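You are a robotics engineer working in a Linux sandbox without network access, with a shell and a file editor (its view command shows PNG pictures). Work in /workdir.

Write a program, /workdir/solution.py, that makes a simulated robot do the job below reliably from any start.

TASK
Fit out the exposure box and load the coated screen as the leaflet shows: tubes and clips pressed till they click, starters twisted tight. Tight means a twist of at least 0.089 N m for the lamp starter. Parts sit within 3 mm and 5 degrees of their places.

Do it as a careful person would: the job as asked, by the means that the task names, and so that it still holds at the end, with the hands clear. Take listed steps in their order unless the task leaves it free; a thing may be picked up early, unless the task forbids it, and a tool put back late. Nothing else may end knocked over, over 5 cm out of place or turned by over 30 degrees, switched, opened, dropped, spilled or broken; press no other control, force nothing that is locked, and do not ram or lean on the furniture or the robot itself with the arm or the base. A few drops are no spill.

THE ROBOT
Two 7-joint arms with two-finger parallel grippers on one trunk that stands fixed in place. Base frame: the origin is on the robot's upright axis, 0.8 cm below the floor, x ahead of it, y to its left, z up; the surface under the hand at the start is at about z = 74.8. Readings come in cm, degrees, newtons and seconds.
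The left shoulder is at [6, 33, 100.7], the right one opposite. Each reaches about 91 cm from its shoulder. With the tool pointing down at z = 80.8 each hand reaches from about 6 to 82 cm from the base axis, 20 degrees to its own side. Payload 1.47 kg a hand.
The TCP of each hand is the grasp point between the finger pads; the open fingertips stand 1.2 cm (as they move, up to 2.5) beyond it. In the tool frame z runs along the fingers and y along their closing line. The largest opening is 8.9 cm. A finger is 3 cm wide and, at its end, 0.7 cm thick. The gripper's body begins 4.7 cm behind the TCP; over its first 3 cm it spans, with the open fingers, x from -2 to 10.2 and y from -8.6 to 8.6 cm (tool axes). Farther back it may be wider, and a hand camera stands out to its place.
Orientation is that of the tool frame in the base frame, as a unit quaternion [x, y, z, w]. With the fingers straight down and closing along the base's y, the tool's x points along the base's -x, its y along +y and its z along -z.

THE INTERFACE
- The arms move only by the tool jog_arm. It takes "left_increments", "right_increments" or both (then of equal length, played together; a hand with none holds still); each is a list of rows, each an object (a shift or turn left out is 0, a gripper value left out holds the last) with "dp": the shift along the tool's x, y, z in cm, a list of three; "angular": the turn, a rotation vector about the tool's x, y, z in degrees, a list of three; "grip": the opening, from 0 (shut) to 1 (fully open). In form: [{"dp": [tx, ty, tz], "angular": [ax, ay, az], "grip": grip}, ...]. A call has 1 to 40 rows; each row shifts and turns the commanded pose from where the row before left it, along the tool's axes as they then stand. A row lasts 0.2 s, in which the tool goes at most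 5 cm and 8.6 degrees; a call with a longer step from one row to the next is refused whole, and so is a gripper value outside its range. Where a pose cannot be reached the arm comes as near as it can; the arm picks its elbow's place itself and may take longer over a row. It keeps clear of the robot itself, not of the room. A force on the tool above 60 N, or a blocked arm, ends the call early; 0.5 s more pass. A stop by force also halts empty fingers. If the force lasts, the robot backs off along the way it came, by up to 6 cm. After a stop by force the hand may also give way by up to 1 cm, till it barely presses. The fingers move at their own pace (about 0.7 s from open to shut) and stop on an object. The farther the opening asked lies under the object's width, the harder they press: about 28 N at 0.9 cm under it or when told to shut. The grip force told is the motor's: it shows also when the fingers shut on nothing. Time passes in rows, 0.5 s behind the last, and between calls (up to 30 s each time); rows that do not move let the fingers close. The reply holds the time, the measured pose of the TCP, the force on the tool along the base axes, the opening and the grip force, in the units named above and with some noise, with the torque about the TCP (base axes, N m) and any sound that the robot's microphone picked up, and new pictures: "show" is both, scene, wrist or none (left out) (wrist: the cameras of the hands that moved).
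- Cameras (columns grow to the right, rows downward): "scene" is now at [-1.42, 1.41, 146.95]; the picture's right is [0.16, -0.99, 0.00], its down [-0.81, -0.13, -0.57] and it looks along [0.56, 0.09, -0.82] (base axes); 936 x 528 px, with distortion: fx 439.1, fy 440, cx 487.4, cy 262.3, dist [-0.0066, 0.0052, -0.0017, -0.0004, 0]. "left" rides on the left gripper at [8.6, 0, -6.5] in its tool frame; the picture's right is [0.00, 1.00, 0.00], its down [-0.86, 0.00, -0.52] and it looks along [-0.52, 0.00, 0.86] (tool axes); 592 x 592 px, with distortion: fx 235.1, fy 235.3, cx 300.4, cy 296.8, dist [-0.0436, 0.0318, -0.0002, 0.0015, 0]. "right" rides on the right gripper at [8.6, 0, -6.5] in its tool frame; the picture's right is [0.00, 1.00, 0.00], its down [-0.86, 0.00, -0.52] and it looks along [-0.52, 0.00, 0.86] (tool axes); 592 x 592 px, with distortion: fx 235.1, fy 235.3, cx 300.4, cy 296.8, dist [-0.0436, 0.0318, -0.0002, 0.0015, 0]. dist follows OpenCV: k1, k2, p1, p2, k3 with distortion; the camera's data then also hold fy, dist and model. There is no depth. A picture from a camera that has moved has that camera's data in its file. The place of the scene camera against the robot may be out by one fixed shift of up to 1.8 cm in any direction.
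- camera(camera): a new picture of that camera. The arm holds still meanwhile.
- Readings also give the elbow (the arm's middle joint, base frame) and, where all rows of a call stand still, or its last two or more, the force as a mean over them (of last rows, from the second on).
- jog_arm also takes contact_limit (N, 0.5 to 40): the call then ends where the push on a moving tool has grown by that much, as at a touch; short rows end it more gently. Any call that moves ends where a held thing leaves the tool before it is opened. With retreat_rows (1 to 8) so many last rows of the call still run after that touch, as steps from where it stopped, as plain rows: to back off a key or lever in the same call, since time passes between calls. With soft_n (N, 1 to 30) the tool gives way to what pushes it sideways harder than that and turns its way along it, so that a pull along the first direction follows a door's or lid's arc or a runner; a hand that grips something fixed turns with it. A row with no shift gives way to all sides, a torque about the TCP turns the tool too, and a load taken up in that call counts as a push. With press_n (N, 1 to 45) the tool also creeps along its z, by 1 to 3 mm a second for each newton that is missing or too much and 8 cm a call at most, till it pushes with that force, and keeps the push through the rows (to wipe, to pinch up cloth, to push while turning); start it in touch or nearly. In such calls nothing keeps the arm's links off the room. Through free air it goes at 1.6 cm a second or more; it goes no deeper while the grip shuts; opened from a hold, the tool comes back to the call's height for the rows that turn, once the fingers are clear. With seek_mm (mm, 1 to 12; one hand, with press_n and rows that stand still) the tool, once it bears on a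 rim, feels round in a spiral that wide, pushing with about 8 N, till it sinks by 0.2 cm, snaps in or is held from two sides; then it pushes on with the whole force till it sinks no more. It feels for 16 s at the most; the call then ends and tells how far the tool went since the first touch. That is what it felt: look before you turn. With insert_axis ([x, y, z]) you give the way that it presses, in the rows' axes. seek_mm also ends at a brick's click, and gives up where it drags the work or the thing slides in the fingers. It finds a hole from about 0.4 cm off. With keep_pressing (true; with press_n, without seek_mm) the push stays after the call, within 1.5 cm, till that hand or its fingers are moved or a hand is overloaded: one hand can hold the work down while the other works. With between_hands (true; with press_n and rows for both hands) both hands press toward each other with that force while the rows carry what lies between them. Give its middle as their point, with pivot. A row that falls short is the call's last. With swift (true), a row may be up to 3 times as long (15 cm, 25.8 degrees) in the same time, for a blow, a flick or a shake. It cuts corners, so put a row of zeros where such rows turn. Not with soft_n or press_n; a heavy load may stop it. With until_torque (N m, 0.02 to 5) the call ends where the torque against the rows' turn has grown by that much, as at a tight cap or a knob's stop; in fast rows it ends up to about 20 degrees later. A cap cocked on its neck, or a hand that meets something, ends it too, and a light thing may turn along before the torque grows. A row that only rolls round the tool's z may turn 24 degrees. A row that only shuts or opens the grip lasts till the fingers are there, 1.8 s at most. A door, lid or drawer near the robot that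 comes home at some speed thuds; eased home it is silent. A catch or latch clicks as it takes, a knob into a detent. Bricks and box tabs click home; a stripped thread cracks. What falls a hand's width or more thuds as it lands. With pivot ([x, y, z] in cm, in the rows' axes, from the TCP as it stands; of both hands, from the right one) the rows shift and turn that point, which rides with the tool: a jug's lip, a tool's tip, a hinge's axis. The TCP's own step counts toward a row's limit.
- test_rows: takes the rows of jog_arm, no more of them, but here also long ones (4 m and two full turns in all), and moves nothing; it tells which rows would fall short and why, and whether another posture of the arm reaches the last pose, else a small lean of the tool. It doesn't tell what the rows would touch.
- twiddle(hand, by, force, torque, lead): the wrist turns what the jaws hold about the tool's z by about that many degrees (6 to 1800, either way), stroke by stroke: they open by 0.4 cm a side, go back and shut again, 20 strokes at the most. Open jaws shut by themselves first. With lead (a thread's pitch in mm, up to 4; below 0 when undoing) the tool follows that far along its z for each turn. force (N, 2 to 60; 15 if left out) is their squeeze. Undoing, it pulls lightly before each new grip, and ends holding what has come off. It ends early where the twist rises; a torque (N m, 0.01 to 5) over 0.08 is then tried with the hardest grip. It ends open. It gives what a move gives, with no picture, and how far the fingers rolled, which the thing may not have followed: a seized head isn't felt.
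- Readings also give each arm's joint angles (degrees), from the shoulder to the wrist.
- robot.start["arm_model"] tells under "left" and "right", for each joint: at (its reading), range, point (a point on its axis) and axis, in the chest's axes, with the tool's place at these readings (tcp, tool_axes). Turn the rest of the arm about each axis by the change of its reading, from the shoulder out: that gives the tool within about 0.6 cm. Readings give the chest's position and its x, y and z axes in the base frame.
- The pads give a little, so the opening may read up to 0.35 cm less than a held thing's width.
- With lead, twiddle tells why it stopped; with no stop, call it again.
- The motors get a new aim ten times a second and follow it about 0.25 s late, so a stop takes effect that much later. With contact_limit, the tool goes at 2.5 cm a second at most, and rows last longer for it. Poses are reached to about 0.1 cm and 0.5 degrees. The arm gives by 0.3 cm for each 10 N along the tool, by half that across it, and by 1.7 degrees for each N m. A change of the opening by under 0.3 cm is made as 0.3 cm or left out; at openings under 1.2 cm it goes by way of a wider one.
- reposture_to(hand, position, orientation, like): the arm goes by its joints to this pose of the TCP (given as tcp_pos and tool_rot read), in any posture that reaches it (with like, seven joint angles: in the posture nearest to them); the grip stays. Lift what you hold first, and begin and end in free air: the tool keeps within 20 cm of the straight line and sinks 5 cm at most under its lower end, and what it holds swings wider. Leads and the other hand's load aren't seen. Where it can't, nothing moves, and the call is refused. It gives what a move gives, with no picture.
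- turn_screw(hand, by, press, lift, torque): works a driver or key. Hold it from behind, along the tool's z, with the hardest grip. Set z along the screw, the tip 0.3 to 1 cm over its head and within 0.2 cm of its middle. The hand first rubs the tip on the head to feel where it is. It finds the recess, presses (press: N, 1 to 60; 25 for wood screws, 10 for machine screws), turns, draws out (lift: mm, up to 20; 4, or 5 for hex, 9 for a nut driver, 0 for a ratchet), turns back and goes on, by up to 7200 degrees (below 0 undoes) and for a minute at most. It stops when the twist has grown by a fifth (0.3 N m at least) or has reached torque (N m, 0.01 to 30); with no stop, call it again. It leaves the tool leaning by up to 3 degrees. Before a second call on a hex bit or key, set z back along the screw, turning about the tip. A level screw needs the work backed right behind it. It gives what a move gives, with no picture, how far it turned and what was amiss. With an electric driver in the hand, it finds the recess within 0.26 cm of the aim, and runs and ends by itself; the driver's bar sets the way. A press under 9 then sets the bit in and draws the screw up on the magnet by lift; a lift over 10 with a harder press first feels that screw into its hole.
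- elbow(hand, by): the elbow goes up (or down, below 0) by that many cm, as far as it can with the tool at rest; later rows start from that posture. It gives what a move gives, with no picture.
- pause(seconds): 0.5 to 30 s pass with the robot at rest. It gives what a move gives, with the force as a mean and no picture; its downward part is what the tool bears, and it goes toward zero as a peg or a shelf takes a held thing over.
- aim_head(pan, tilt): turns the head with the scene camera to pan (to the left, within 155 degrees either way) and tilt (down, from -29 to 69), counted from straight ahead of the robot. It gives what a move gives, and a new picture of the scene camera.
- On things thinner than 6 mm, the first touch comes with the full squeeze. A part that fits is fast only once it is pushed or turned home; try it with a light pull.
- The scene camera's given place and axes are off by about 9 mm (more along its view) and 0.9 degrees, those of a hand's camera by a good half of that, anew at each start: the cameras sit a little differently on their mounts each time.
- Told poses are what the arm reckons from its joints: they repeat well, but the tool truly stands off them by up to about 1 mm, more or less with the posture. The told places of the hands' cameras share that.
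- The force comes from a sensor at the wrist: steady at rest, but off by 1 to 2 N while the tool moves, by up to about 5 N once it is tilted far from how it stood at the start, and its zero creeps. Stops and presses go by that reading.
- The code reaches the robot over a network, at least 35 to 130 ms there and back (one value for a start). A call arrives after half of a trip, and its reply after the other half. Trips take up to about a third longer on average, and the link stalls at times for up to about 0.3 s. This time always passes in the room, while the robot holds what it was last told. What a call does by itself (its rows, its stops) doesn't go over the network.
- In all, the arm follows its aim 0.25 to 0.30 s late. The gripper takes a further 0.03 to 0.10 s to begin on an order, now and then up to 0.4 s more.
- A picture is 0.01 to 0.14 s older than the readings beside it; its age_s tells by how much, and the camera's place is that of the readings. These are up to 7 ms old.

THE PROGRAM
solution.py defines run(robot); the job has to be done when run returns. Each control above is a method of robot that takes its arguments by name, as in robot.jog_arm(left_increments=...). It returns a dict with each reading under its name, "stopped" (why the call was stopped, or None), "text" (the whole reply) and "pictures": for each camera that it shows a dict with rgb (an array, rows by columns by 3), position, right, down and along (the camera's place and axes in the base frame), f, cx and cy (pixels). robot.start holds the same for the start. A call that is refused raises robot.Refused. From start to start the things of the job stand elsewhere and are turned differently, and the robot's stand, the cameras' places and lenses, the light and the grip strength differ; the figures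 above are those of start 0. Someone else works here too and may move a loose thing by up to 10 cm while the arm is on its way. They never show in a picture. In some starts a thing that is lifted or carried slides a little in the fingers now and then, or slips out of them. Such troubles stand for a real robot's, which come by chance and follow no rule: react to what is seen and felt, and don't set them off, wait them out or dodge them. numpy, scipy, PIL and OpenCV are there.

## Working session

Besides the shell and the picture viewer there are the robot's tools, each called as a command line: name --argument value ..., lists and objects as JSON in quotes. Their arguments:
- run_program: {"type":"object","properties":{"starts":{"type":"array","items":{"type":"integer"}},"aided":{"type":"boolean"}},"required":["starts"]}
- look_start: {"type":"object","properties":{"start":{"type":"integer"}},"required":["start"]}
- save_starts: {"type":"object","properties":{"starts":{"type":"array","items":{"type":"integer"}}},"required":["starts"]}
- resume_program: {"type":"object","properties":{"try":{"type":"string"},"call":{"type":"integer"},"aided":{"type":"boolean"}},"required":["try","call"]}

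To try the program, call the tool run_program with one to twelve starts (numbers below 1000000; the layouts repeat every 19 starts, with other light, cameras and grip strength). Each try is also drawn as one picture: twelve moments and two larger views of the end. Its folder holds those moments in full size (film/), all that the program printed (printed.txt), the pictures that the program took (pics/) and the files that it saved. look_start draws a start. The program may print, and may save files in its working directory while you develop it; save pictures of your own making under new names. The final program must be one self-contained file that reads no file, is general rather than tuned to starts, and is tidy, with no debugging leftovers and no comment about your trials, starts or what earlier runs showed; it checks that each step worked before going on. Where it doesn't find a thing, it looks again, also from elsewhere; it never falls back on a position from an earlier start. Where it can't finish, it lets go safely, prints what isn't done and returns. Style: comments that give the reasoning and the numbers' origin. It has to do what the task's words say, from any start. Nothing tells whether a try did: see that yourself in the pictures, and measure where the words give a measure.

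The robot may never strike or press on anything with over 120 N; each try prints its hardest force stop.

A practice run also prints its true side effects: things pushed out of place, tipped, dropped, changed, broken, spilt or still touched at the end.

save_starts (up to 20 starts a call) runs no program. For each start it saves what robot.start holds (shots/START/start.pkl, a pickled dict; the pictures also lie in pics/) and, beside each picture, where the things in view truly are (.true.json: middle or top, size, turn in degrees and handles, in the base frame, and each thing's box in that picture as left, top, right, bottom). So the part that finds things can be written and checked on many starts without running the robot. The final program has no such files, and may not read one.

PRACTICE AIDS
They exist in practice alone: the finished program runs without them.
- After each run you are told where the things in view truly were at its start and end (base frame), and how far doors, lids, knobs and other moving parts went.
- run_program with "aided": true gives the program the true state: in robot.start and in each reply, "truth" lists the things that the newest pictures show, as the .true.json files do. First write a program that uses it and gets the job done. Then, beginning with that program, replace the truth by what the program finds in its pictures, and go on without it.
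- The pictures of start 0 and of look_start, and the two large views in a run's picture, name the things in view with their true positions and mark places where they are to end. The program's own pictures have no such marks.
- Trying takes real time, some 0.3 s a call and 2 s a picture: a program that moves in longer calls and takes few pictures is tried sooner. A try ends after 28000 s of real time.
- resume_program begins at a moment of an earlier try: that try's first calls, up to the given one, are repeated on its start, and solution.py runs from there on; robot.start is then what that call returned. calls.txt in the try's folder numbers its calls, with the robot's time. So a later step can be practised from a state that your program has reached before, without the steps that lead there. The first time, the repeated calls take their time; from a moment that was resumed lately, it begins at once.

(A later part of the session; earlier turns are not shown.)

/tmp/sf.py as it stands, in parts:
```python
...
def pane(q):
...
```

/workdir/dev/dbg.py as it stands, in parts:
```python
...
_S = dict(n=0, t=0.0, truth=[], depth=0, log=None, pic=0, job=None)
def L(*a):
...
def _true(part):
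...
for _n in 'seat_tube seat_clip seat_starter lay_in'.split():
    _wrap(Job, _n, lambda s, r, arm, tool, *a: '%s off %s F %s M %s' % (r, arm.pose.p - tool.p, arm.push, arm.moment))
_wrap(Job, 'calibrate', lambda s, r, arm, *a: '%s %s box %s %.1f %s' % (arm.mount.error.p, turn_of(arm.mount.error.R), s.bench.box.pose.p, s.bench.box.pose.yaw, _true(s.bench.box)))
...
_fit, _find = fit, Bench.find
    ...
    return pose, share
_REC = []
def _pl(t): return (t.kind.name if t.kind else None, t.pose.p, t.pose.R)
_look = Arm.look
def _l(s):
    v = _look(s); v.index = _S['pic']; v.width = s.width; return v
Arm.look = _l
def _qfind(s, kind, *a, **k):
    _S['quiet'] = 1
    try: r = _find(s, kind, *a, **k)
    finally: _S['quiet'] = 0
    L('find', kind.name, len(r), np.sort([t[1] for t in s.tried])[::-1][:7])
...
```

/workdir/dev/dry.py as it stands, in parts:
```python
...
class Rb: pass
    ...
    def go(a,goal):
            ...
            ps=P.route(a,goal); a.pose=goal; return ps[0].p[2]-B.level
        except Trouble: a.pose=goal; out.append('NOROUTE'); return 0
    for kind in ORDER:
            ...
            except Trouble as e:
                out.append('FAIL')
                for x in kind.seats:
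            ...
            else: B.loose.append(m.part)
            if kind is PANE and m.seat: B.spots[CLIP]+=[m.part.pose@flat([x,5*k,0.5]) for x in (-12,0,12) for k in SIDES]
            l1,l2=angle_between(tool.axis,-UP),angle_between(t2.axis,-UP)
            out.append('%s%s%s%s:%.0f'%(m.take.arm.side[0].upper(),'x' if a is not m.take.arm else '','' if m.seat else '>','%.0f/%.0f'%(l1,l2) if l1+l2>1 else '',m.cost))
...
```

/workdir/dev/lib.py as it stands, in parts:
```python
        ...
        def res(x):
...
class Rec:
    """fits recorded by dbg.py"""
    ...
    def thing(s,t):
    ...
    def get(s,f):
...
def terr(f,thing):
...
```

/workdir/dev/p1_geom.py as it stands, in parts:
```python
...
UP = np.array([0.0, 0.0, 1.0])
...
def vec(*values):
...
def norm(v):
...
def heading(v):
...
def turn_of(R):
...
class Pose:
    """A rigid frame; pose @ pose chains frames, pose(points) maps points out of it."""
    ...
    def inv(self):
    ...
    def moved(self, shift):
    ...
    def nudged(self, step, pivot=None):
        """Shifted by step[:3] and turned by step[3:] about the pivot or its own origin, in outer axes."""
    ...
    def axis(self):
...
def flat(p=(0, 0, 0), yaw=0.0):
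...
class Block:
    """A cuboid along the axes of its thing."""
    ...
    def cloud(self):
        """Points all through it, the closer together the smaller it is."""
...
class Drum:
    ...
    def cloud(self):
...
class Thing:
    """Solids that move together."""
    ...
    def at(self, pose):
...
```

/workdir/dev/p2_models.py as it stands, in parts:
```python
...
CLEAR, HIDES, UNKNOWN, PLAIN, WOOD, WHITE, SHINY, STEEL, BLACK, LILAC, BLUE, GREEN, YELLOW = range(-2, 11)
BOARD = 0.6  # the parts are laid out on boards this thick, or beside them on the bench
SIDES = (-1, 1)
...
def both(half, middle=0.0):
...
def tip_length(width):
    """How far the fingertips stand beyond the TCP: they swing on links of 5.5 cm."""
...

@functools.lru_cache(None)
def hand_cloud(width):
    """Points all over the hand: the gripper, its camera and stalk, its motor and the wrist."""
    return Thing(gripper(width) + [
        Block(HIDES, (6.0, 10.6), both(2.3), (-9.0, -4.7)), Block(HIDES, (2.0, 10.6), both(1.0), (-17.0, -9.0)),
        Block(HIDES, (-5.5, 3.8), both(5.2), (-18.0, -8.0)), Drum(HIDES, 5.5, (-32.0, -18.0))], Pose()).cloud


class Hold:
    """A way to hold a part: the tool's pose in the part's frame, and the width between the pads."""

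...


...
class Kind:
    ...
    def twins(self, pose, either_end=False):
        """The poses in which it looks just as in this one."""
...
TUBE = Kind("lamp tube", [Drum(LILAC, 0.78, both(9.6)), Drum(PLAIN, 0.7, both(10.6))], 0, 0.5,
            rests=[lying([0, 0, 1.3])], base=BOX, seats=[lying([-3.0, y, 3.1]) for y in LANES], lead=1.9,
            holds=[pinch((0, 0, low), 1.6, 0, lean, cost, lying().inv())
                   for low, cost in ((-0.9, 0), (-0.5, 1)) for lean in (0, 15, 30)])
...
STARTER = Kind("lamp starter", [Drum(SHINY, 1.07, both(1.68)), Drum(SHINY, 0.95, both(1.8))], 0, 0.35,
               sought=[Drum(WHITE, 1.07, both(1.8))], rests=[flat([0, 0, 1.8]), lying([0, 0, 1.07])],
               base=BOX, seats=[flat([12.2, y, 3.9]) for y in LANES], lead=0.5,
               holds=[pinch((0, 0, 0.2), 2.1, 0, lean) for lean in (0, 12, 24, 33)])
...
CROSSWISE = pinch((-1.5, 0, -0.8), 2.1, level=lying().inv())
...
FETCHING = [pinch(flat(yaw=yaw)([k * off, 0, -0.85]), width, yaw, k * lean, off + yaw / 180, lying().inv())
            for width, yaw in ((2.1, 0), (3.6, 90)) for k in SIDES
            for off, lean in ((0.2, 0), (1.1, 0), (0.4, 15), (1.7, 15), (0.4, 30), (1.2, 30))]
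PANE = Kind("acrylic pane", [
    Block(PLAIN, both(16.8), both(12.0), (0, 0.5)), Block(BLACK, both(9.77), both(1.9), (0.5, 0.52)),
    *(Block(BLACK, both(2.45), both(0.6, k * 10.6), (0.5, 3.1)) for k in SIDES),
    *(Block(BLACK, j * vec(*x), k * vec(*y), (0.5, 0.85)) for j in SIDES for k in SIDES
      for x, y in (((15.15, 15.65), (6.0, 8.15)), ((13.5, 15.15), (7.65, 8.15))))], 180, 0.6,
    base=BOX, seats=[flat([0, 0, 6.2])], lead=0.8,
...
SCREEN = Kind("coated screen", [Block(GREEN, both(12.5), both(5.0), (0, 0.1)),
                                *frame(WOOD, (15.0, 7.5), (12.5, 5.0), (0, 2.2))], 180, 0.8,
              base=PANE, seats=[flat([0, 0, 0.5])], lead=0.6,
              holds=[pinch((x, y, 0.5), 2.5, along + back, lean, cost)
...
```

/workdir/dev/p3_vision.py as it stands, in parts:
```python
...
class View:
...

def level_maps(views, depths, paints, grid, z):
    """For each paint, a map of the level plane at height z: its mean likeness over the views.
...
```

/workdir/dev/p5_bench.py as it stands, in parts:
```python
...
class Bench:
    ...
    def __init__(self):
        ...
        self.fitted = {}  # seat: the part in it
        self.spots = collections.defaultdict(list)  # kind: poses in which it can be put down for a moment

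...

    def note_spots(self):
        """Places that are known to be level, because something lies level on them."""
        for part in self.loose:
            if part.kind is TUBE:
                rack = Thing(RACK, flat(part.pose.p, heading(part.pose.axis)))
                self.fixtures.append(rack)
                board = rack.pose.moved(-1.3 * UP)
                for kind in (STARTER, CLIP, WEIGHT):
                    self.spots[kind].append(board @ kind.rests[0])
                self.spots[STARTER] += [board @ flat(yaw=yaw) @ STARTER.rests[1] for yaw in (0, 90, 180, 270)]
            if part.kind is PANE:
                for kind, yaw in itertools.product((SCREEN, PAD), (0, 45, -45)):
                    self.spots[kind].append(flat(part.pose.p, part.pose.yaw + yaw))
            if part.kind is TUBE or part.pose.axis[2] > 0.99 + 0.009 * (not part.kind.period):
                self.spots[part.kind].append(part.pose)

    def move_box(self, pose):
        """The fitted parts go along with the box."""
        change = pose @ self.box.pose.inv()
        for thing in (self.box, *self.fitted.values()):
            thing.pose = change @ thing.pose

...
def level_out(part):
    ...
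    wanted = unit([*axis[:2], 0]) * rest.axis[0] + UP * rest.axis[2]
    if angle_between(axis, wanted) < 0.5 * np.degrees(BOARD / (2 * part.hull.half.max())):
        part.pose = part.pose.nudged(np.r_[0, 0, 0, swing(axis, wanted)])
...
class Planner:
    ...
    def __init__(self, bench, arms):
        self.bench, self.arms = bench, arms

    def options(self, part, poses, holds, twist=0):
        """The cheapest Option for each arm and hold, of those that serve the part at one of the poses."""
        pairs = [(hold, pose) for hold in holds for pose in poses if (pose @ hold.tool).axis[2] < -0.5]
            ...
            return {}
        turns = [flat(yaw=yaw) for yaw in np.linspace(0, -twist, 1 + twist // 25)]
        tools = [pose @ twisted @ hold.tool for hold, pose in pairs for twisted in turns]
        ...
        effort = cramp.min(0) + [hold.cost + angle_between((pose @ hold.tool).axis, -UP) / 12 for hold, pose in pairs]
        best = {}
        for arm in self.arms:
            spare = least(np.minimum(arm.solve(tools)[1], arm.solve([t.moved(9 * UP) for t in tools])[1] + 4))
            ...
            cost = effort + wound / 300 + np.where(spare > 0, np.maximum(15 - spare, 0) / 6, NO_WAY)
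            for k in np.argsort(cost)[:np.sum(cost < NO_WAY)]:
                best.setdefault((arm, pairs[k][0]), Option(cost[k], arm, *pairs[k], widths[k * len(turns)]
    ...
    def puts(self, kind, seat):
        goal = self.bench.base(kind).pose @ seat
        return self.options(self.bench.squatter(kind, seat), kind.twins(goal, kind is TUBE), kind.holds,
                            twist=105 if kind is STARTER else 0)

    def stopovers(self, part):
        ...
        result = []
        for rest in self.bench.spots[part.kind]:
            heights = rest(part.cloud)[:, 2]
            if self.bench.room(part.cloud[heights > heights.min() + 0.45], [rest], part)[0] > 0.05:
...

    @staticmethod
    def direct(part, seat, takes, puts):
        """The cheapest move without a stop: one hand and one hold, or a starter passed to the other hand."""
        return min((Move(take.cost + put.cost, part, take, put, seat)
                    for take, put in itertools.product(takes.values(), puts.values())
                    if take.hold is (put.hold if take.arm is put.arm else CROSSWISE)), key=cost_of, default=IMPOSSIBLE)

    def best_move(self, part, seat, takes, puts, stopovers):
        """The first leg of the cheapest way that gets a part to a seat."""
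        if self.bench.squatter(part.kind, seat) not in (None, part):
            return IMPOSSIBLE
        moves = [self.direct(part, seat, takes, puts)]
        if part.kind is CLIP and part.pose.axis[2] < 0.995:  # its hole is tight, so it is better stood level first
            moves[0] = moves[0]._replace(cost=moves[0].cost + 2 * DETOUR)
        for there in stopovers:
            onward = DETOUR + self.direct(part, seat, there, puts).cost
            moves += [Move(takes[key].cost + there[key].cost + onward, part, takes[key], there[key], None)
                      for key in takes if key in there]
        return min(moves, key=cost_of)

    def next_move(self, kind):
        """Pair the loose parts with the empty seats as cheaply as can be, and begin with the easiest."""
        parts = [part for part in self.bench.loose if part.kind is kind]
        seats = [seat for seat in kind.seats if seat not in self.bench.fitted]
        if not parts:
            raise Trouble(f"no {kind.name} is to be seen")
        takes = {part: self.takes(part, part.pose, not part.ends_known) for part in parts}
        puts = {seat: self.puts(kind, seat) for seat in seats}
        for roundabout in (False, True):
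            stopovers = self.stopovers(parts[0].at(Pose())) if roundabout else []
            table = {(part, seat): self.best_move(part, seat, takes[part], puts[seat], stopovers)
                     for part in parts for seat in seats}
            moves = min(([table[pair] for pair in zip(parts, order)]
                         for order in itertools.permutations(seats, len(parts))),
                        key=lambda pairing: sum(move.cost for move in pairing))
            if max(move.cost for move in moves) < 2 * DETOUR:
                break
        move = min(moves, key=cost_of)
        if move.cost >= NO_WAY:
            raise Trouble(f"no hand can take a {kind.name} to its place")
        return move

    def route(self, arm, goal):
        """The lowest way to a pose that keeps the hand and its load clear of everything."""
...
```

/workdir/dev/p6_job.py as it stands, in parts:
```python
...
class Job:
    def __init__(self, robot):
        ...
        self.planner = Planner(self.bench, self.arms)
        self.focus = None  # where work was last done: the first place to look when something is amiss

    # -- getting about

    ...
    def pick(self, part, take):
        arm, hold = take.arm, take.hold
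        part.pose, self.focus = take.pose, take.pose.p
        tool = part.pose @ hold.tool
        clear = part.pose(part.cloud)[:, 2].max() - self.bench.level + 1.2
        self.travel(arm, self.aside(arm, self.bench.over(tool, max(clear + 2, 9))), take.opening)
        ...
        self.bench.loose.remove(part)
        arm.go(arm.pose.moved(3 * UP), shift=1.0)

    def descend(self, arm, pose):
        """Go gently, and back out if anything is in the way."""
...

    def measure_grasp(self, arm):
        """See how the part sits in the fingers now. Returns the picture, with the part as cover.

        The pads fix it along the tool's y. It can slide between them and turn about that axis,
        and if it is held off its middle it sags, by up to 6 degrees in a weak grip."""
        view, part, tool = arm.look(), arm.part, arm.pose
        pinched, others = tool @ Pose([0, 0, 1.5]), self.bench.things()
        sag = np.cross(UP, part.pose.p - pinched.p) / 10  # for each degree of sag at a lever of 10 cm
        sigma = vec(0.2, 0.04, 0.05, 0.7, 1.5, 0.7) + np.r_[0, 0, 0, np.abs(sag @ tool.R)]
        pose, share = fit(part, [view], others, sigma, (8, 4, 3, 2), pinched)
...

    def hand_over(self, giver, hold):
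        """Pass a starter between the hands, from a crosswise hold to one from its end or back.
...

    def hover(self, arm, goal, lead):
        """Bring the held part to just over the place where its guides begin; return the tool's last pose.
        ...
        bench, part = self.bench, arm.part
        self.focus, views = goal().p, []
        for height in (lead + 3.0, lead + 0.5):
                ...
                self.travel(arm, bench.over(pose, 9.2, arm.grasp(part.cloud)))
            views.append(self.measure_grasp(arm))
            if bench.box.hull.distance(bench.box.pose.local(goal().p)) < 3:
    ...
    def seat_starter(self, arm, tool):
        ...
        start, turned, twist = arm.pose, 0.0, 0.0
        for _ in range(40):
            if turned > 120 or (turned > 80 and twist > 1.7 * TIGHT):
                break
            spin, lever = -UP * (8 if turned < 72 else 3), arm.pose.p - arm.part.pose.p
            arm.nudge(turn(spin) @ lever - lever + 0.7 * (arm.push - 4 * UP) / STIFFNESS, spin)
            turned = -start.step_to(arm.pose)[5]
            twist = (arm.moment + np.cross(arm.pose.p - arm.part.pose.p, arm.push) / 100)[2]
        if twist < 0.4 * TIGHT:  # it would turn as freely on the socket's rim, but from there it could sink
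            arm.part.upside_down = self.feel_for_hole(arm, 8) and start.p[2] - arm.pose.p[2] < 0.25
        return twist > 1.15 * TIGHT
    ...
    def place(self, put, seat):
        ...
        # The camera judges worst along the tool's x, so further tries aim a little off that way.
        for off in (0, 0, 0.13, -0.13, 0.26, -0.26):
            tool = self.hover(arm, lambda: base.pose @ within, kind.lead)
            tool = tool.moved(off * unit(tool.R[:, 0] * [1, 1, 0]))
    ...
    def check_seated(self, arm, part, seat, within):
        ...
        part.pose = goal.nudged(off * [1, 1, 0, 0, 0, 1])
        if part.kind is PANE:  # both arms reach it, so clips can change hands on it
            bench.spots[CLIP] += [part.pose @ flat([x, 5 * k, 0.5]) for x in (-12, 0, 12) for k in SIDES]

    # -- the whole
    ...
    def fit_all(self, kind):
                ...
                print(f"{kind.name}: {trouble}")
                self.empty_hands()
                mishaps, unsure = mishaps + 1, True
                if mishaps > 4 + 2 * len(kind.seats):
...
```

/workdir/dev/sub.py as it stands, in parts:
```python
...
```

View /workdir/tmp/a.png

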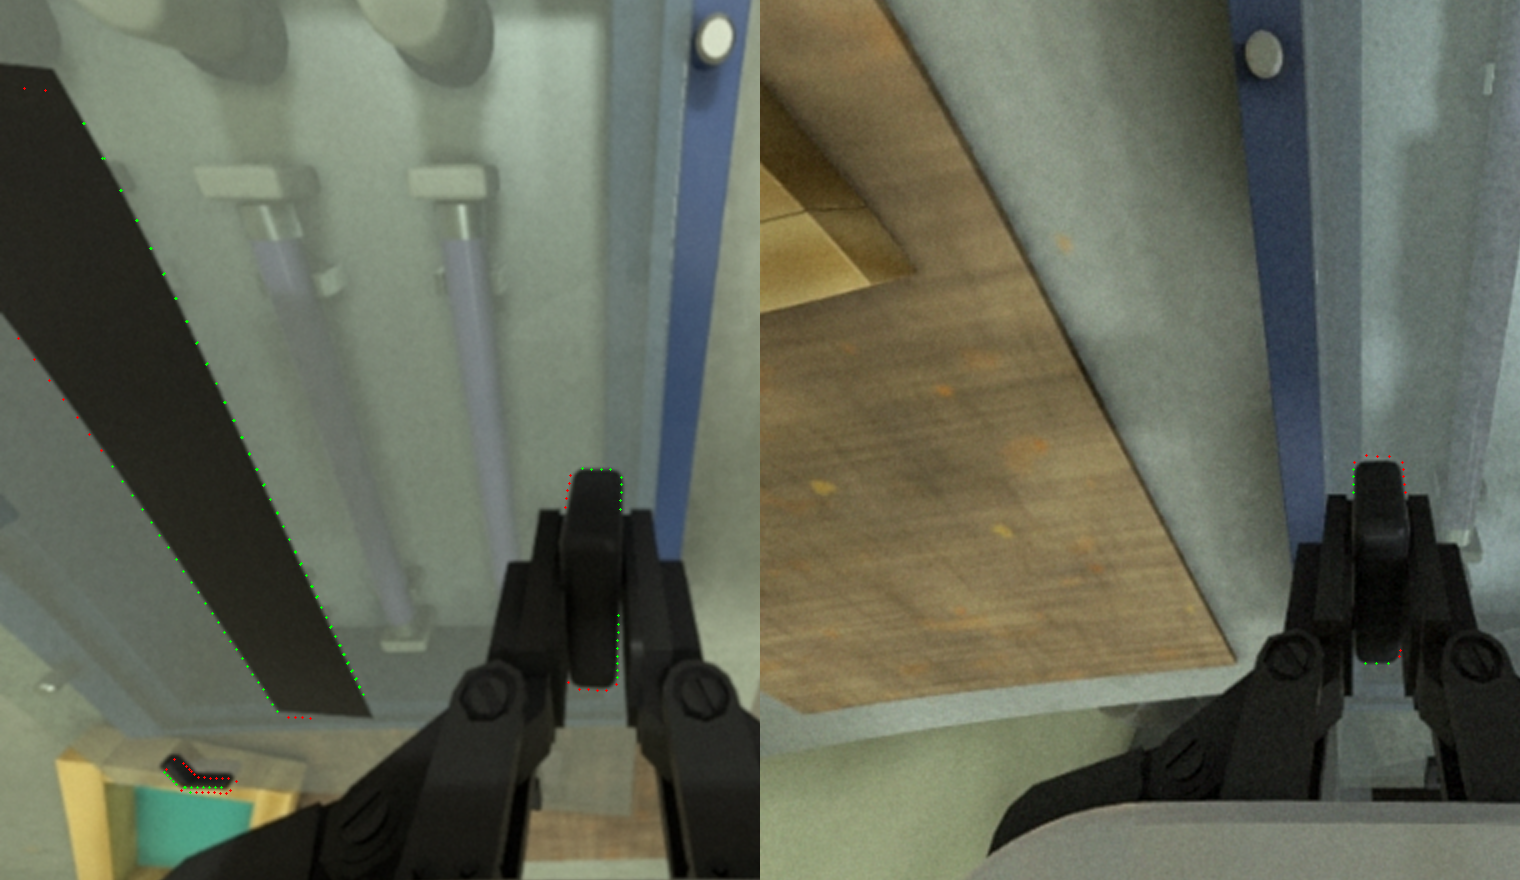

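```bash
cd /workdir && export OMP_NUM_THREADS=1 OPENBLAS_NUM_THREADS=1; cat > /tmp/t8.py <<'EOF'
import sys,time; sys.path.insert(0,'/workdir/dev')
from lib import *
rng=np.random.default_rng(0)
for run,ns in (('024_start20',(60,66,72,84)),('024_start22',(65,71)),('024_start0',(68,74)),('024_start25',(63,69))):
  R=Rec(run)
  for n in ns:
    f=[f for f in R.fits if f['who']=='measure_grasp' and f['views'][0][0]==n][0]
    t,V,Ot,_=R.get(f); v=V[0]; v.hand=v.hand[:1]; pin=v.tool@Pose([0,0,1.5]); res=[]
    for k in range(40):
        st=np.kron(np.eye(2),v.tool.R)@(rng.normal(size=6)*[.1,0,.05,3,2,.7])
        res.append(fit(t.at(t.pose.nudged(st,pin.p)),[v],Ot,(.3,.05,.2,2,2,1),(16,8,4,3,2),pin))
    res.sort(key=lambda r:-r[1])
    for p,s in res[:2]:
        d=pin.inv()@p@t.pose.inv()@pin; print(run[-7:],n,'%.2f'%s,d.p,turn_of(d.R),'err',terr(f,t.at(p))@v.tool.R)
EOF
python3 /tmp/t8.py
```

```text
start20 60 0.89 [ 0.21 -0.02 -0.1 ] [-3.85 -0.24 -0.02] err [-0.05 -0.05  0.04]
start20 60 0.89 [ 0.19 -0.02 -0.08] [-3.74 -0.18  0.05] err [-0.05 -0.05  0.04]
start20 66 0.82 [ 0.24 -0.03 -0.08] [-4.91 -0.15 -0.27] err [ 0.02 -0.07 -0.04]
start20 66 0.81 [ 0.17 -0.03 -0.06] [-4.77  0.04 -0.1 ] err [-0.01 -0.08 -0.04]
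start20 72 0.89 [-0.04 -0.02 -0.06] [-4.05  0.06  0.32] err [-0.22 -0.05 -0.03]
start20 72 0.88 [ 0.11 -0.02 -0.03] [-3.85  0.03  0.29] err [-0.08 -0.06 -0.03]
start20 84 0.90 [-0.02 -0.02 -0.04] [-2.78  0.08 -0.11] err [-0.14 -0.05 -0.05]
start20 84 0.89 [-0.02 -0.02 -0.04] [-2.82  0.02 -0.18] err [-0.15 -0.05 -0.05]
start22 65 0.67 [-0.03  0.   -0.14] [0.64 0.17 0.12] err [-0.12  0.06 -0.12]
start22 65 0.66 [-0.11  0.01 -0.05] [ 0.16  0.46 -0.17] err [-0.15  0.07 -0.12]
start22 71 0.69 [-0.17 -0.    0.06] [-0.25  0.64 -0.66] err [-0.13  0.06 -0.02]
start22 71 0.68 [-0.16  0.    0.05] [-0.18  0.49 -0.65] err [-0.12  0.06 -0.02]
_start0 68 0.83 [ 0.17 -0.02 -0.12] [-0.25 -0.24 -0.07] err [ 0.19 -0.02 -0.07]
_start0 68 0.83 [ 0.15 -0.02 -0.11] [-0.14 -0.17 -0.  ] err [ 0.18 -0.02 -0.07]
_start0 74 0.84 [-0.14 -0.02 -0.01] [-0.17  0.33  0.41] err [-0.1  -0.01 -0.04]
_start0 74 0.84 [-0.12 -0.02 -0.05] [-0.38  0.28  0.41] err [-0.08 -0.01 -0.04]
start25 63 0.86 [-0.11  0.01  0.09] [ 0.45  0.46 -0.18] err [-0.06  0.03 -0.05]
start25 63 0.86 [-0.07  0.01  0.05] [ 0.68  0.3  -0.08] err [-0.04  0.03 -0.05]
start25 69 0.91 [0.05 0.01 0.1 ] [ 0.2   0.11 -0.24] err [0.06 0.05 0.02]
start25 69 0.90 [0.08 0.01 0.1 ] [ 0.21  0.05 -0.25] err [0.09 0.05 0.02]
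```

```bash
cd /workdir && cat > /tmp/e2.py <<'EOF'
import sys; sys.path.insert(0,'/workdir/dev')
from sub import *
between('p6_job.py','    def measure_grasp(','    def hand_over(','''    def measure_grasp(self, arm):
        """See how the part sits in the fingers now. Returns the picture, with the part as cover."""
        view, part = arm.look(), arm.part
        part.pose = fit_in_hand(part, arm.pose, view, self.bench.things())
        arm.grasp = arm.pose.inv() @ part.pose
        view.hand.append(part.at(part.pose))
        return view

''')
sub('p3_vision.py','''def level_maps(''','''def fit_in_hand(part, tool, view, others):
    """The pose of a held part, from the camera of the hand that holds it.

    Mostly it sits as it was taken, which is known better than one picture can tell. But held off
    its middle it sags, by up to 6 degrees in a weak grip, and it can slide or turn between the pads."""
    pinched = tool @ Pose([0, 0, 1.5])
    sag = np.cross(UP, part.pose.p - pinched.p) / 10  # a unit vector at a lever of 10 cm
    slack = np.r_[0, 0, 0, np.abs(sag @ tool.R)]
    pose, share = fit(part, [view], others, slack + (0.08, 0.04, 0.05, 0.5, 1.0, 0.3), (8, 4, 3, 2), pinched)
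    local, normal, _ = outline(part.at(pose), view, others)
    best, lead = pose if share > SURE else part.pose, 0.03
    steps = [np.r_[ahead * tool.R[:, 0] - down * UP, 0, 0, 0] for ahead in (-0.6, 0, 0.6) for down in (0, 0.6)]
    steps += [np.r_[0, 0, 0, degrees * sag] for degrees in (2, 4, 6, 8) if norm(sag) > 0.3]
    steps += [np.r_[0, 0, 0, degrees * tool.R[:, 1]] for degrees in (-8, -4, 4, 8)]
    for step in steps if len(local) else ():
        other, better = fit(part.at(pose.nudged(step, pinched.p)), [view], others,
                            slack + (0.3, 0.04, 0.2, 0.5, 2.0, 0.3), (8, 4, 3, 2), pinched)
        # Of the points that tell the two poses apart, a third more must speak for the new one.
        apart = np.abs(((view.project(other(local)) - view.project(pose(local))) * normal).sum(1)) > 1.5
        gain = better - share - apart.mean() / 3
        if gain > lead and apart.sum() > 4:
            best, lead = other, gain
    return best


def level_maps(''')
# ---- bench: spots that ride on the pane
between('p5_bench.py','    def note_spots(self):','    def move_box(','''    def note_spots(self):
        """Places that are known to be level: where something lies level, under the tubes, and on the pane."""
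        for part in self.loose:
            if part.kind is TUBE:
                rack = Thing(RACK, flat(part.pose.p, heading(part.pose.axis)))
                self.fixtures.append(rack)
                self.add_spots(rack, flat([0, 0, -1.3]), (STARTER, CLIP, WEIGHT))
            if part.kind is PANE:
                for j, k in itertools.product(SIDES, SIDES):
                    self.add_spots(part, flat([10 * j, 4.5 * k, 0.5]), (STARTER, CLIP))
                for yaw in (0, 45, -45):
                    self.add_spots(part.at(part.pose), flat(yaw=yaw), (SCREEN, PAD))
            if part.kind is TUBE or part.pose.axis[2] > 0.99 + 0.009 * (not part.kind.period):
                self.spots[part.kind].append((part.at(part.pose), Pose()))

    def add_spots(self, thing, place, kinds):
        for kind in kinds:
            self.spots[kind] += [(thing, place @ flat(yaw=yaw) @ rest) for rest in kind.rests
                                 for yaw in ((0,) if rest.axis[2] > 0.9 else (0, 90, 180, 270))]

''')
sub('p5_bench.py','# kind: poses in which it can be put down for a moment','# kind: (thing, pose on it) where it can be put down meanwhile')
sub('p5_bench.py','''        for rest in self.bench.spots[part.kind]:
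            heights''','''        for thing, place in self.bench.spots[part.kind]:
            rest = thing.pose @ place
            heights''')
sub('p6_job.py','''        if part.kind is PANE:  # both arms reach it, so clips can change hands on it
            bench.spots[CLIP] += [part.pose @ flat([x, 5 * k, 0.5]) for x in (-12, 0, 12) for k in SIDES]
''','')
sub('p5_bench.py','< 0.5 * np.degrees(BOARD','< 0.75 * np.degrees(BOARD')
# ---- planner
sub('p5_bench.py','''        self.bench, self.arms = bench, arms

''','''        self.bench, self.arms = bench, arms
        self.failures = []  # (arm, tool pose) of each try that went wrong, so that the next is made otherwise

''')
sub('p5_bench.py','''        best = {}
        for arm in self.arms:''','''        effort += NO_WAY * (least(self.bench.room([jaw_cloud(w) for w in widths], tools, part)) < 0.08) * taking
        best = {}
        for arm in self.arms:''')
sub('p5_bench.py','''            for k in np.argsort(cost)''','''            for failed in (tool for who, tool in self.failures if who is arm):
                cost += DETOUR * (least([norm(t.p - failed.p) / 4 + norm(t.R - failed.R) for t in tools]) < 1)
            for k in np.argsort(cost)''')
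sub('p5_bench.py','def options(self, part, poses, holds, twist=0):','def options(self, part, poses, holds, taking=True):')
sub('p5_bench.py','''        turns = [flat(yaw=yaw) for yaw in np.linspace(0, -twist, 1 + twist // 25)]''','''        twist = 105 if holds is STARTER.holds and not taking else 0  # its quarter turn, and some to spare
        turns = [flat(yaw=yaw) for yaw in np.linspace(0, -twist, 1 + twist // 25)]''')
sub('p5_bench.py''','''kind.twins(goal, kind is TUBE), kind.holds,
                            twist=105 if kind is STARTER else 0)''','''kind.twins(goal, kind is TUBE), kind.holds, taking=False)''')
sub('p2_models.py','''class Hold:''','''@functools.lru_cache(None)
def jaw_cloud(width):
    """Points all through the gap between the pads, where nothing but the part itself may be pinched."""
    return Block(HIDES, both(1.6), both(width / 2 + 0.3), tip_length(width) + vec(-2.5, -0.3)).cloud()


class Hold:''')
between('p5_bench.py','''    @staticmethod
    def direct(''','    def route(','''    @staticmethod
    def leg(part, seat, takes, puts, onward=0.0):
        """The cheapest Move without a stop: one hand and one hold, or a starter passed to the other hand."""
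        pairs = [(take, puts[key]) for key, take in takes.items() if key in puts]
        pairs += [(take, put) for take in takes.values() if take.hold is CROSSWISE
                  for put in puts.values() if put.arm is not take.arm and put.hold in STARTER.holds]
        return min((Move(take.cost + put.cost + onward, part, take, put, seat) for take, put in pairs),
                   key=cost_of, default=IMPOSSIBLE)

    def onward_costs(self, stopovers, puts):
        """For each stopover, the cost of going on from there to the seat, with one more stop at the most."""
        direct = [DETOUR + self.leg(None, None, there, puts).cost for there in stopovers]
        best = np.argsort(direct)[:6]
        return [min(cost, *(DETOUR + self.leg(None, None, there, stopovers[k], direct[k]).cost for k in best))
                for there, cost in zip(stopovers, direct)]

    def best_move(self, part, seat, takes, puts, stopovers, onward):
        """The first leg of the cheapest way that gets a part to a seat."""
        if self.bench.squatter(part.kind, seat) not in (None, part):
            return IMPOSSIBLE
        askew = part.kind is CLIP and part.pose.axis[2] < 0.995  # its hole is tight, so better stand it level first
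        return min([self.leg(part, seat, takes, puts, 2 * DETOUR * askew),
                    *(self.leg(part, None, takes, there, cost) for there, cost in zip(stopovers, onward))], key=cost_of)

    def next_move(self, kind):
        """Pair the loose parts with the empty seats as cheaply as can be, and begin with the easiest."""
        parts = [part for part in self.bench.loose if part.kind is kind]
        seats = [seat for seat in kind.seats if seat not in self.bench.fitted]
        if not parts:
            raise Trouble(f"no {kind.name} is to be seen")
        takes = {part: self.takes(part, part.pose, not part.ends_known) for part in parts}
        puts = {seat: self.puts(kind, seat) for seat in seats}
        for roundabout in (False, True):
            stopovers = self.stopovers(parts[0].at(Pose())) if roundabout else []
            onward = {seat: self.onward_costs(stopovers, puts[seat]) for seat in seats}
            table = {(part, seat): self.best_move(part, seat, takes[part], puts[seat], stopovers, onward[seat])
                     for part in parts for seat in seats}
            moves = min(([table[pair] for pair in zip(parts, order)]
                         for order in itertools.permutations(seats, len(parts))),
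                        key=lambda pairing: sum(move.cost for move in pairing))
            if max(move.cost for move in moves) < 2 * DETOUR:
                break
        move = min(moves, key=cost_of)
        if move.cost >= NO_WAY:
            raise Trouble(f"no hand can take a {kind.name} to its place")
        return move

''')
sub('dry.py','''            if kind is PANE and m.seat: B.spots[CLIP]+=[m.part.pose@flat([x,5*k,0.5]) for x in (-12,0,12) for k in SIDES]
''','')
EOF
python3 /tmp/e2.py; export OMP_NUM_THREADS=1 OPENBLAS_NUM_THREADS=1; (python3 dev/dry.py 4 9 6 &  python3 dev/tgrasp.py 024 acrylic 2; python3 dev/tgrasp.py 024 starter;  python3 dev/tgrasp.py 024 tube; wait)
```

```text
_start0 p68 [ 0.03 -0.    0.01] [ 0.05 -0.02 -0.07] [0.3  0.11 0.11] 0.79 0.79 0.7s
_start0 p74 [-0.04  0.   -0.06] [-0.02 -0.01 -0.03] [-0.22  0.1   0.09] 0.83 0.85 0.7s
start20 p60 [-0.25 -0.07 -0.57] [ 0.1  -0.04  0.03] [-3.88 -0.34 -0.04] 0.73 0.86 0.6s
start20 p66 [-0.17 -0.1  -0.87] [-0.02 -0.07 -0.05] [-4.77  0.16  0.03] 0.11 0.80 0.7s
start22 p65 [-0.07  0.06 -0.1 ] [-0.07  0.07 -0.11] [-0.01  0.35 -0.  ] 0.67 0.67 0.6s
start22 p71 [-0.09  0.06 -0.04] [-0.05  0.07 -0.02] [ 0.07  0.17 -0.1 ] 0.59 0.62 0.7s
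start25 p63 [ 0.01  0.02 -0.22] [-0.12  0.06  0.  ] [-0.22  0.48 -0.03] 0.80 0.85 0.7s
start25 p69 [-0.04  0.05 -0.12] [ 0.3   0.03 -0.01] [ 0.7  -0.25 -0.01] 0.80 0.89 0.7s
8 [0.11 0.06 0.38 0.13 0.05 0.05]
_start0 p42 [ 0.05  0.05 -0.13] [ 0.14  0.06 -0.18] [-0.   -3.8  -0.02] 0.58 0.75 0.2s
_start0 p61 [-0.08  0.07 -0.08] [ 0.23  0.05 -0.27] [ 0.01 -0.47  0.05] 0.32 0.72 0.2s
start20 p36 [ 0.04 -0.01  0.04] [ 0.21 -0.01 -0.17] [-0.01 -0.18  0.  ] 0.42 0.69 0.3s
start20 p43 [-0.06 -0.02  0.05] [-0.36 -0.03  0.55] [ 0.05 -0.48  0.  ] 0.48 0.59 0.3s
start25 p41 [-0.14 -0.06  0.12] [-0.22 -0.05  0.14] [-0.06  7.48 -0.  ] 0.43 0.66 0.3s
45 [0.1  0.04 0.1  0.11 0.04 0.13]
26 [0.04 0.04 0.07 0.04 0.04 0.07]Traceback (most recent call last):
    result = a.shape
             ^^^^^^^
AttributeError: 'list' object has no attribute 'shape'

During handling of the above exception, another exception occurred:

Traceback (most recent call last):
  File "/workdir/dev/dry.py", line 28, in <module>
    try: m=P.next_move(kind)
           ~~~~~~~~~~~^^^^^^
  File "all_src", line 1153, in next_move
  File "all_src", line 1101, in takes
  File "all_src", line 1084, in options
  File "all_src", line 958, in room
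ValueError: setting an array element with a sequence. The requested array has an inhomogeneous shape after 1 dimensions. The detected shape was (50,) + inhomogeneous part.
```

```bash
cd /workdir && cat > /tmp/e3.py <<'EOF'
import sys; sys.path.insert(0,'/workdir/dev')
from sub import *
sub('p2_models.py','''    return Block(HIDES, both(1.6), both(width / 2 + 0.3), tip_length(width) + vec(-2.5, -0.3)).cloud()''',
'''    return Block(HIDES, both(1.6), both(2), tip_length(width) + vec(-2.5, -0.3)).cloud() * [1, width / 4 + 0.15, 1]''')
sub('p3_vision.py','def fit_in_hand(part, tool, view, others):','def fit_in_hand(part, tool, view, others, suspect):')
sub('p3_vision.py','''and it can slide or turn between the pads."""''','''and it can slide or turn between the pads.
    Where that is already suspected, less proof of it is needed."""''')
sub('p3_vision.py','else part.pose, 0.03','else part.pose, 0.03 if suspect else 0.2')
sub('p6_job.py','def measure_grasp(self, arm):','def measure_grasp(self, arm, suspect=False):')
sub('p6_job.py','view, self.bench.things())\n        arm.grasp','view, self.bench.things(), suspect)\n        arm.grasp')
sub('p6_job.py','def hover(self, arm, goal, lead):','def hover(self, arm, goal, lead, suspect=False):')
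sub('p6_job.py','views.append(self.measure_grasp(arm))','views.append(self.measure_grasp(arm, suspect))')
sub('p6_job.py','''        for off in (0, 0, 0.13, -0.13, 0.26, -0.26):
            tool = self.hover(arm, lambda: base.pose @ within, kind.lead)''','''        for tries, off in enumerate((0, 0, 0.15, -0.15)):
            tool = self.hover(arm, lambda: base.pose @ within, kind.lead, suspect=tries > 0)''')
# failure memory
sub('p6_job.py','''        self.focus = None  # where work was last done: the first place to look when something is amiss
''','''        self.focus = None  # where work was last done: the first place to look when something is amiss
        self.attempt = None  # the arm and the tool's pose of that work
''')
sub('p6_job.py','''        tool = part.pose @ hold.tool
        arm.settle(self.bench.over(tool, clear - 0.7))''','''        tool = part.pose @ hold.tool
        arm.settle(self.bench.over(tool, clear - 0.7))''')
sub('p6_job.py','''        part.pose, self.focus = take.pose, take.pose.p
        tool = part.pose @ hold.tool
''','''        tool = take.pose @ hold.tool
        part.pose, self.focus, self.attempt = take.pose, take.pose.p, (arm, tool)
''')
sub('p6_job.py','''        self.focus, views = goal().p, []''','''        self.focus, self.attempt, views = goal().p, (arm, goal() @ arm.hold.tool), []''')
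sub('p6_job.py','''                self.empty_hands()
''','''                self.planner.failures += [self.attempt] if self.attempt and mishaps else []
                self.empty_hands()
''')
sub('p6_job.py','''        arm.go(arm.pose.moved(3 * UP), shift=1.0)

''','''        arm.go(arm.pose.moved(4 * UP), shift=1.0)
        if norm((part.pose.p - tool.p)[:2]) > 5:  # it will sag, and the way must allow for that
            self.measure_grasp(arm)

''')
# twist
sub('p6_job.py','-UP * (8 if turned < 72 else 3)','-UP * (8 if turned < 72 else 1 if twist > 0.6 * TIGHT else 3)')
sub('p6_job.py','''        for _ in range(40):
            if turned > 120''','''        for _ in range(60):
            if turned > 120''')
sub('p6_job.py','''arm.push) / 100)[2]
''','''arm.push) / 100)[2]
            self.twists = getattr(self, "twists", []) + ["%.0f:%.2f" % (turned, twist)]  #DEV
''')
sub('dbg.py',"""'%s off %s F %s M %s' % (r, arm.pose.p - tool.p, arm.push, arm.moment))""","""'%s off %s F %s M %s ' % (r, arm.pose.p - tool.p, arm.push, arm.moment) + ' '.join(s.__dict__.pop('twists', [])))""")
sub('dbg.py',"""_REC = []
""","""_REC = []
_fih = fit_in_hand
def fit_in_hand(part, tool, view, others, suspect):
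    _S['quiet'] = 1; pose = _fih(part, tool, view, others, suspect); _S['quiet'] = 0
    share = _fit(part.at(pose), [view], others, [1e-3] * 6, (2,))[1]; pin = tool @ Pose([0, 0, 1.5]); d = pin.inv() @ pose @ part.pose.inv() @ pin
    L('in hand', part.kind.name, 'step', d.p, turn_of(d.R).round(1), 'share %.2f' % share, 'was', _true(part), 'now', _true(part.at(pose)))
    _REC.append(dict(n=_S['n'], who='measure_grasp', thing=_pl(part), views=[(v.index, v.width, v.mount.error.p, v.mount.error.R, [_pl(t) for t in v.hand]) for v in [view]],
            others=[_pl(t) for t in others], riders=[], result=(pose.p, pose.R, share), truth=_S['truth']))
    return pose
""")
EOF
python3 /tmp/e3.py; export OMP_NUM_THREADS=1 OPENBLAS_NUM_THREADS=1; (python3 dev/dry.py 4 9 6 0 8 10 &  python3 dev/tgrasp.py 024 acrylic; python3 dev/tgrasp.py 024 starter; wait)
```

```text
start20 p60 [-0.25 -0.07 -0.57] [-0.23 -0.05  0.03] [-3.24  0.    0.07] 0.73 0.86 0.8s
27 [0.1  0.06 0.38 0.09 0.05 0.08]
4 [3, 3] st R12/12:4 R24/24:7 FAIL  23s
_start0 p61 [-0.08  0.07 -0.08] [ 0.23  0.05 -0.27] [ 0.01 -0.47  0.05] 0.32 0.72 0.2s
start20 p36 [ 0.04 -0.01  0.04] [ 0.21 -0.01 -0.17] [-0.01 -0.18  0.  ] 0.42 0.69 0.4s
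45 [0.1  0.04 0.1  0.1  0.04 0.1 ]
9 [3, 3] st L:1 R:1 Rx:1  pa NOROUTE R40/40:9  16s
6 [3, 3] st L:1 L>:10 Lx:2 Rx:5  20s
0 [3, 3] st L:1 Rx:2 Rx:4  17s
8 [3, 3] st L:1 R:1 L>:9 Lx:2  23s
10 [3, 3] st R:1 Rx:3 R>15/15:16 Rx:2  22s
```

```bash
cd /workdir && cat > /tmp/e4.py <<'EOF'
import sys; sys.path.insert(0,'/workdir/dev')
from sub import *
between('p3_vision.py','    best, lead = pose if share','    for step in steps if','''    best, lead = pose if share > SURE else part.pose, 0.03
    steps = [np.r_[0, 0, 0, degrees * sag] for degrees in (2, 4, 6, 8) if norm(sag) > 0.3 and share < 0.75]
    if suspect or share < SURE / 2:
        steps += [np.r_[ahead * tool.R[:, 0] - down * UP, 0, 0, 0] for ahead in (-0.6, 0, 0.6) for down in (0, 0.6)]
        steps += [np.r_[0, 0, 0, degrees * tool.R[:, 1]] for degrees in (-8, -4, 4, 8)]
''')
sub('p3_vision.py','Where that is already suspected, less proof of it is needed.','Edges behind it can feign that, so it is looked into only where there is cause to suspect it.')
EOF
python3 /tmp/e4.py; export OMP_NUM_THREADS=1 OPENBLAS_NUM_THREADS=1; sed -e "s/out.append('FAIL')/out.append('FAIL'); exec(open('\/tmp\/probe.py').read())/" dev/dry.py > /tmp/dry2.py; cat > /tmp/probe.py <<'EOF'
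p=[p for p in B.loose if p.kind is kind][0]; seat=[x for x in kind.seats if x not in B.fitted][0]
def d(o): return (o.arm.side[0],round(o.cost,1),'X' if o.hold is CROSSWISE else 'F' if o.hold in FETCHING else 'A')
print(B.box.pose.p,B.box.pose.yaw,p.pose.p,p.pose.axis,[d(o) for o in P.takes(p,p.pose,True).values()])
print(B.box.pose(seat.p),[d(o) for o in P.puts(kind,seat).values()])
for a in J.arms: print([round(norm((B.box.pose(x.p)-a.shoulder)[:2]),1) for x in kind.seats])
for h in kind.holds:
    tools=[q@h.tool for q in kind.twins(B.box.pose@seat)]
    print(B.room(hand_cloud(2.7),tools).round(1))
    for a in J.arms: print(a.side,a.solve(tools)[1].round().astype(int))
EOF
python3 /tmp/dry2.py 4
```

```text
[62.3 -2.3 74.8] -12.0 [ 55.5 -21.2  76.2] [0.22 0.97 0.  ] [('l', np.float64(2.1), 'F'), ('l', np.float64(3.1), 'F'), ('l', np.float64(4.1), 'F'), ('l', np.float64(5.4), 'F'), ('r', np.float64(0.2), 'X'), ('r', np.float64(0.4), 'F'), ('r', np.float64(0.4), 'F'), ('r', np.float64(1.3), 'F'), ('r', np.float64(1.3), 'F'), ('r', np.float64(2.0), 'F'), ('r', np.float64(2.4), 'F'), ('r', np.float64(3.3), 'F'), ('r', np.float64(4.0), 'F'), ('r', np.float64(4.3), 'F'), ('r', np.float64(4.5), 'F'), ('r', np.float64(6.3), 'F'), ('r', np.float64(6.4), 'F')]
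[75.52  1.23 78.7 ] []
[80.1, 78.0, 76.4]
[70.5, 73.8, 77.5]
[1.3 1.4 1.1 0.8 0.7 0.7 1.  0.7 0.7 0.8 1.1 1.6 1.3 1.4 1.1 0.8 0.7 0.7 1.  0.7 0.7 0.8 1.1 1.6]
left [-90 -90 -90 -90 -90 -90 -90 -90 -90 -90 -90 -90 -90 -90 -90 -90 -90 -90 -90 -90 -90 -90 -90 -90]
right [-90 -90 -90 -90 -90 -90 -90 -90 -90 -90 -90 -90 -90 -90 -90 -90 -90 -90 -90 -90 -90 -90 -90 -90]
[1.7 1.4 1.1 0.9 0.7 0.8 0.9 0.6 0.5 0.6 0.9 1.2 1.3 1.2 0.9 0.6 0.5 0.6 1.  0.8 0.7 0.9 1.1 1.4]
left [-90 -90 -90 -90 -90 -90 -90 -90 -90 -12  -2   1  -1  -7 -90 -90 -90 -90 -90 -90 -90 -90 -90 -90]
right [-90 -90 -90 -90 -90 -90 -90 -90 -90 -90 -90 -90 -90 -90 -19 -19 -90 -90 -90 -90 -90 -90 -90 -90]
[1.6 1.5 1.1 0.7 0.6 0.7 0.9 0.6 0.5 0.6 0.8 1.1 1.3 1.1 0.8 0.6 0.5 0.6 1.  0.7 0.6 0.7 1.1 1.5]
left [-90 -90 -90 -90 -90 -90 -90 -14  11  21  17  14  15  21  15  -1 -90 -90 -90 -90 -90 -90 -90 -90]
right [-90 -90 -90 -90 -90 -90 -90 -90 -90 -90 -90  -6  12  20  17  16  21  13  -3 -90 -90 -90 -90 -90]
[1.4 1.1 0.8 0.5 0.5 0.6 0.9 0.7 0.7 0.8 0.9 0.8 1.4 1.3 0.9 0.8 0.7 0.7 1.  0.6 0.5 0.5 0.8 1.1]
left [-90 -90 -90 -90 -90 -90 -90   3  22  14   3  -4   0  10  23  11 -90 -90 -90 -90 -90 -90 -90 -90]
right [-90 -90 -90 -90 -90 -90 -90 -90 -90 -90 -90  10  20   8  -1  -1   7  19  12 -90 -90 -90 -90 -90]
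4 [3, 3] st R12/12:4 R24/24:7 FAIL  23s
```

```bash
cd /workdir && export OMP_NUM_THREADS=1 OPENBLAS_NUM_THREADS=1; sed -e "s/except Trouble: a.pose=goal;/except Trouble: exec(open('\/tmp\/probe.py').read(),dict(globals(),a=a,goal=goal)); a.pose=goal;/" dev/dry.py > /tmp/dry2.py; cat > /tmp/probe.py <<'EOF'
print(a.part,a.pose.p,goal.p,a.bearings([a.pose,goal]),B.box.pose.p,B.fixtures[1].pose.p)
cloud = hand_cloud(np.ceil(min(a.width, 8.0)))
if a.part: cloud = np.vstack([cloud, a.grasp(a.part.cloud)])
for height, tuck in itertools.product((8.5, 11.5, 16), (99, 66, 56, 46)):
    poses = a.route(*(B.over(pose, height, cloud) for pose in (a.pose, goal)), tuck)
    r=B.room(cloud, poses); j,sp=a.solve(poses); print(height,tuck,len(poses),r.min().round(1),r.argmin(),sp.min().round(),sp.argmin(),j[sp.argmin()].round())
EOF
python3 /tmp/dry2.py 9; python3 - <<'EOF'
import json,glob,pickle
for s in (23,20,29):
    T=pickle.load(open(f'/workdir/data/{s}/log.pkl','rb'))[1]; T=list(T.values()) if isinstance(T,dict) else T
    print(s,[t['centre'] for t in T if 'box' in t['name']],json.load(open(f'/workdir/shots/{s%19}/pics/000_scene.true.json'))['things'][0]['centre'])
EOF
```

```text
<lib.Thing object at 0x7f9ad7f44250> [80.89 -2.71 83.18] [50.06 24.24 91.75] [134.98 232.59] [49.8 25.2 73.4] [72.56 29.62 73.7 ]
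8.5 99 19 -0.1 4 -6.0 9 [ 38.  41.   0.  87.  11.  12. -13.]
8.5 66 26 1.3 14 -18.0 13 [ 34.  24.   0. 116. -15.  -0.  15.]
8.5 56 31 1.3 16 -90.0 15 [ 43.  10.   0. 137.  38.  -8. -31.]
8.5 46 37 1.5 20 -31.0 19 [ 23.  -5.   0. 152. -64. -13.  49.]
11.5 99 19 -0.1 6 -4.0 9 [ 37.  40.   0.  87.  10.  14. -12.]
11.5 66 26 2.6 19 -16.0 13 [ 34.  22.   0. 116. -11.   2.  11.]
11.5 56 31 2.6 22 -22.0 15 [ 30.   7.   0. 137. -34.  -4.  31.]
11.5 46 37 2.7 30 -25.0 18 [ 25. -10.   0. 155. -51.  -7.  44.]
16 99 19 0.0 5 -8.0 0 [ 29.  63.   0.  34. -36.  61.  64.]
16 66 26 3.0 0 -10.0 13 [ 35.  17.   0. 115.  -6.   8.   7.]
16 56 31 3.0 0 -16.0 15 [ 34.   1.   0. 137.  -9.   2.   9.]
16 46 37 3.0 0 -16.0 18 [ 34. -18.   0. 157.  -8.   2.   9.]
9 [3, 3] st L:1 R:1 Rx:1  pa NOROUTE R40/40:9  16s
23 [[62.3, -2.3, 78.7]] [62.3, -2.3, 78.7]
20 [[48.7, 20.7, 77.2]] [48.7, 20.7, 77.2]
29 [[51.5, 25.8, 78.7]] [51.5, 25.8, 78.7]
```

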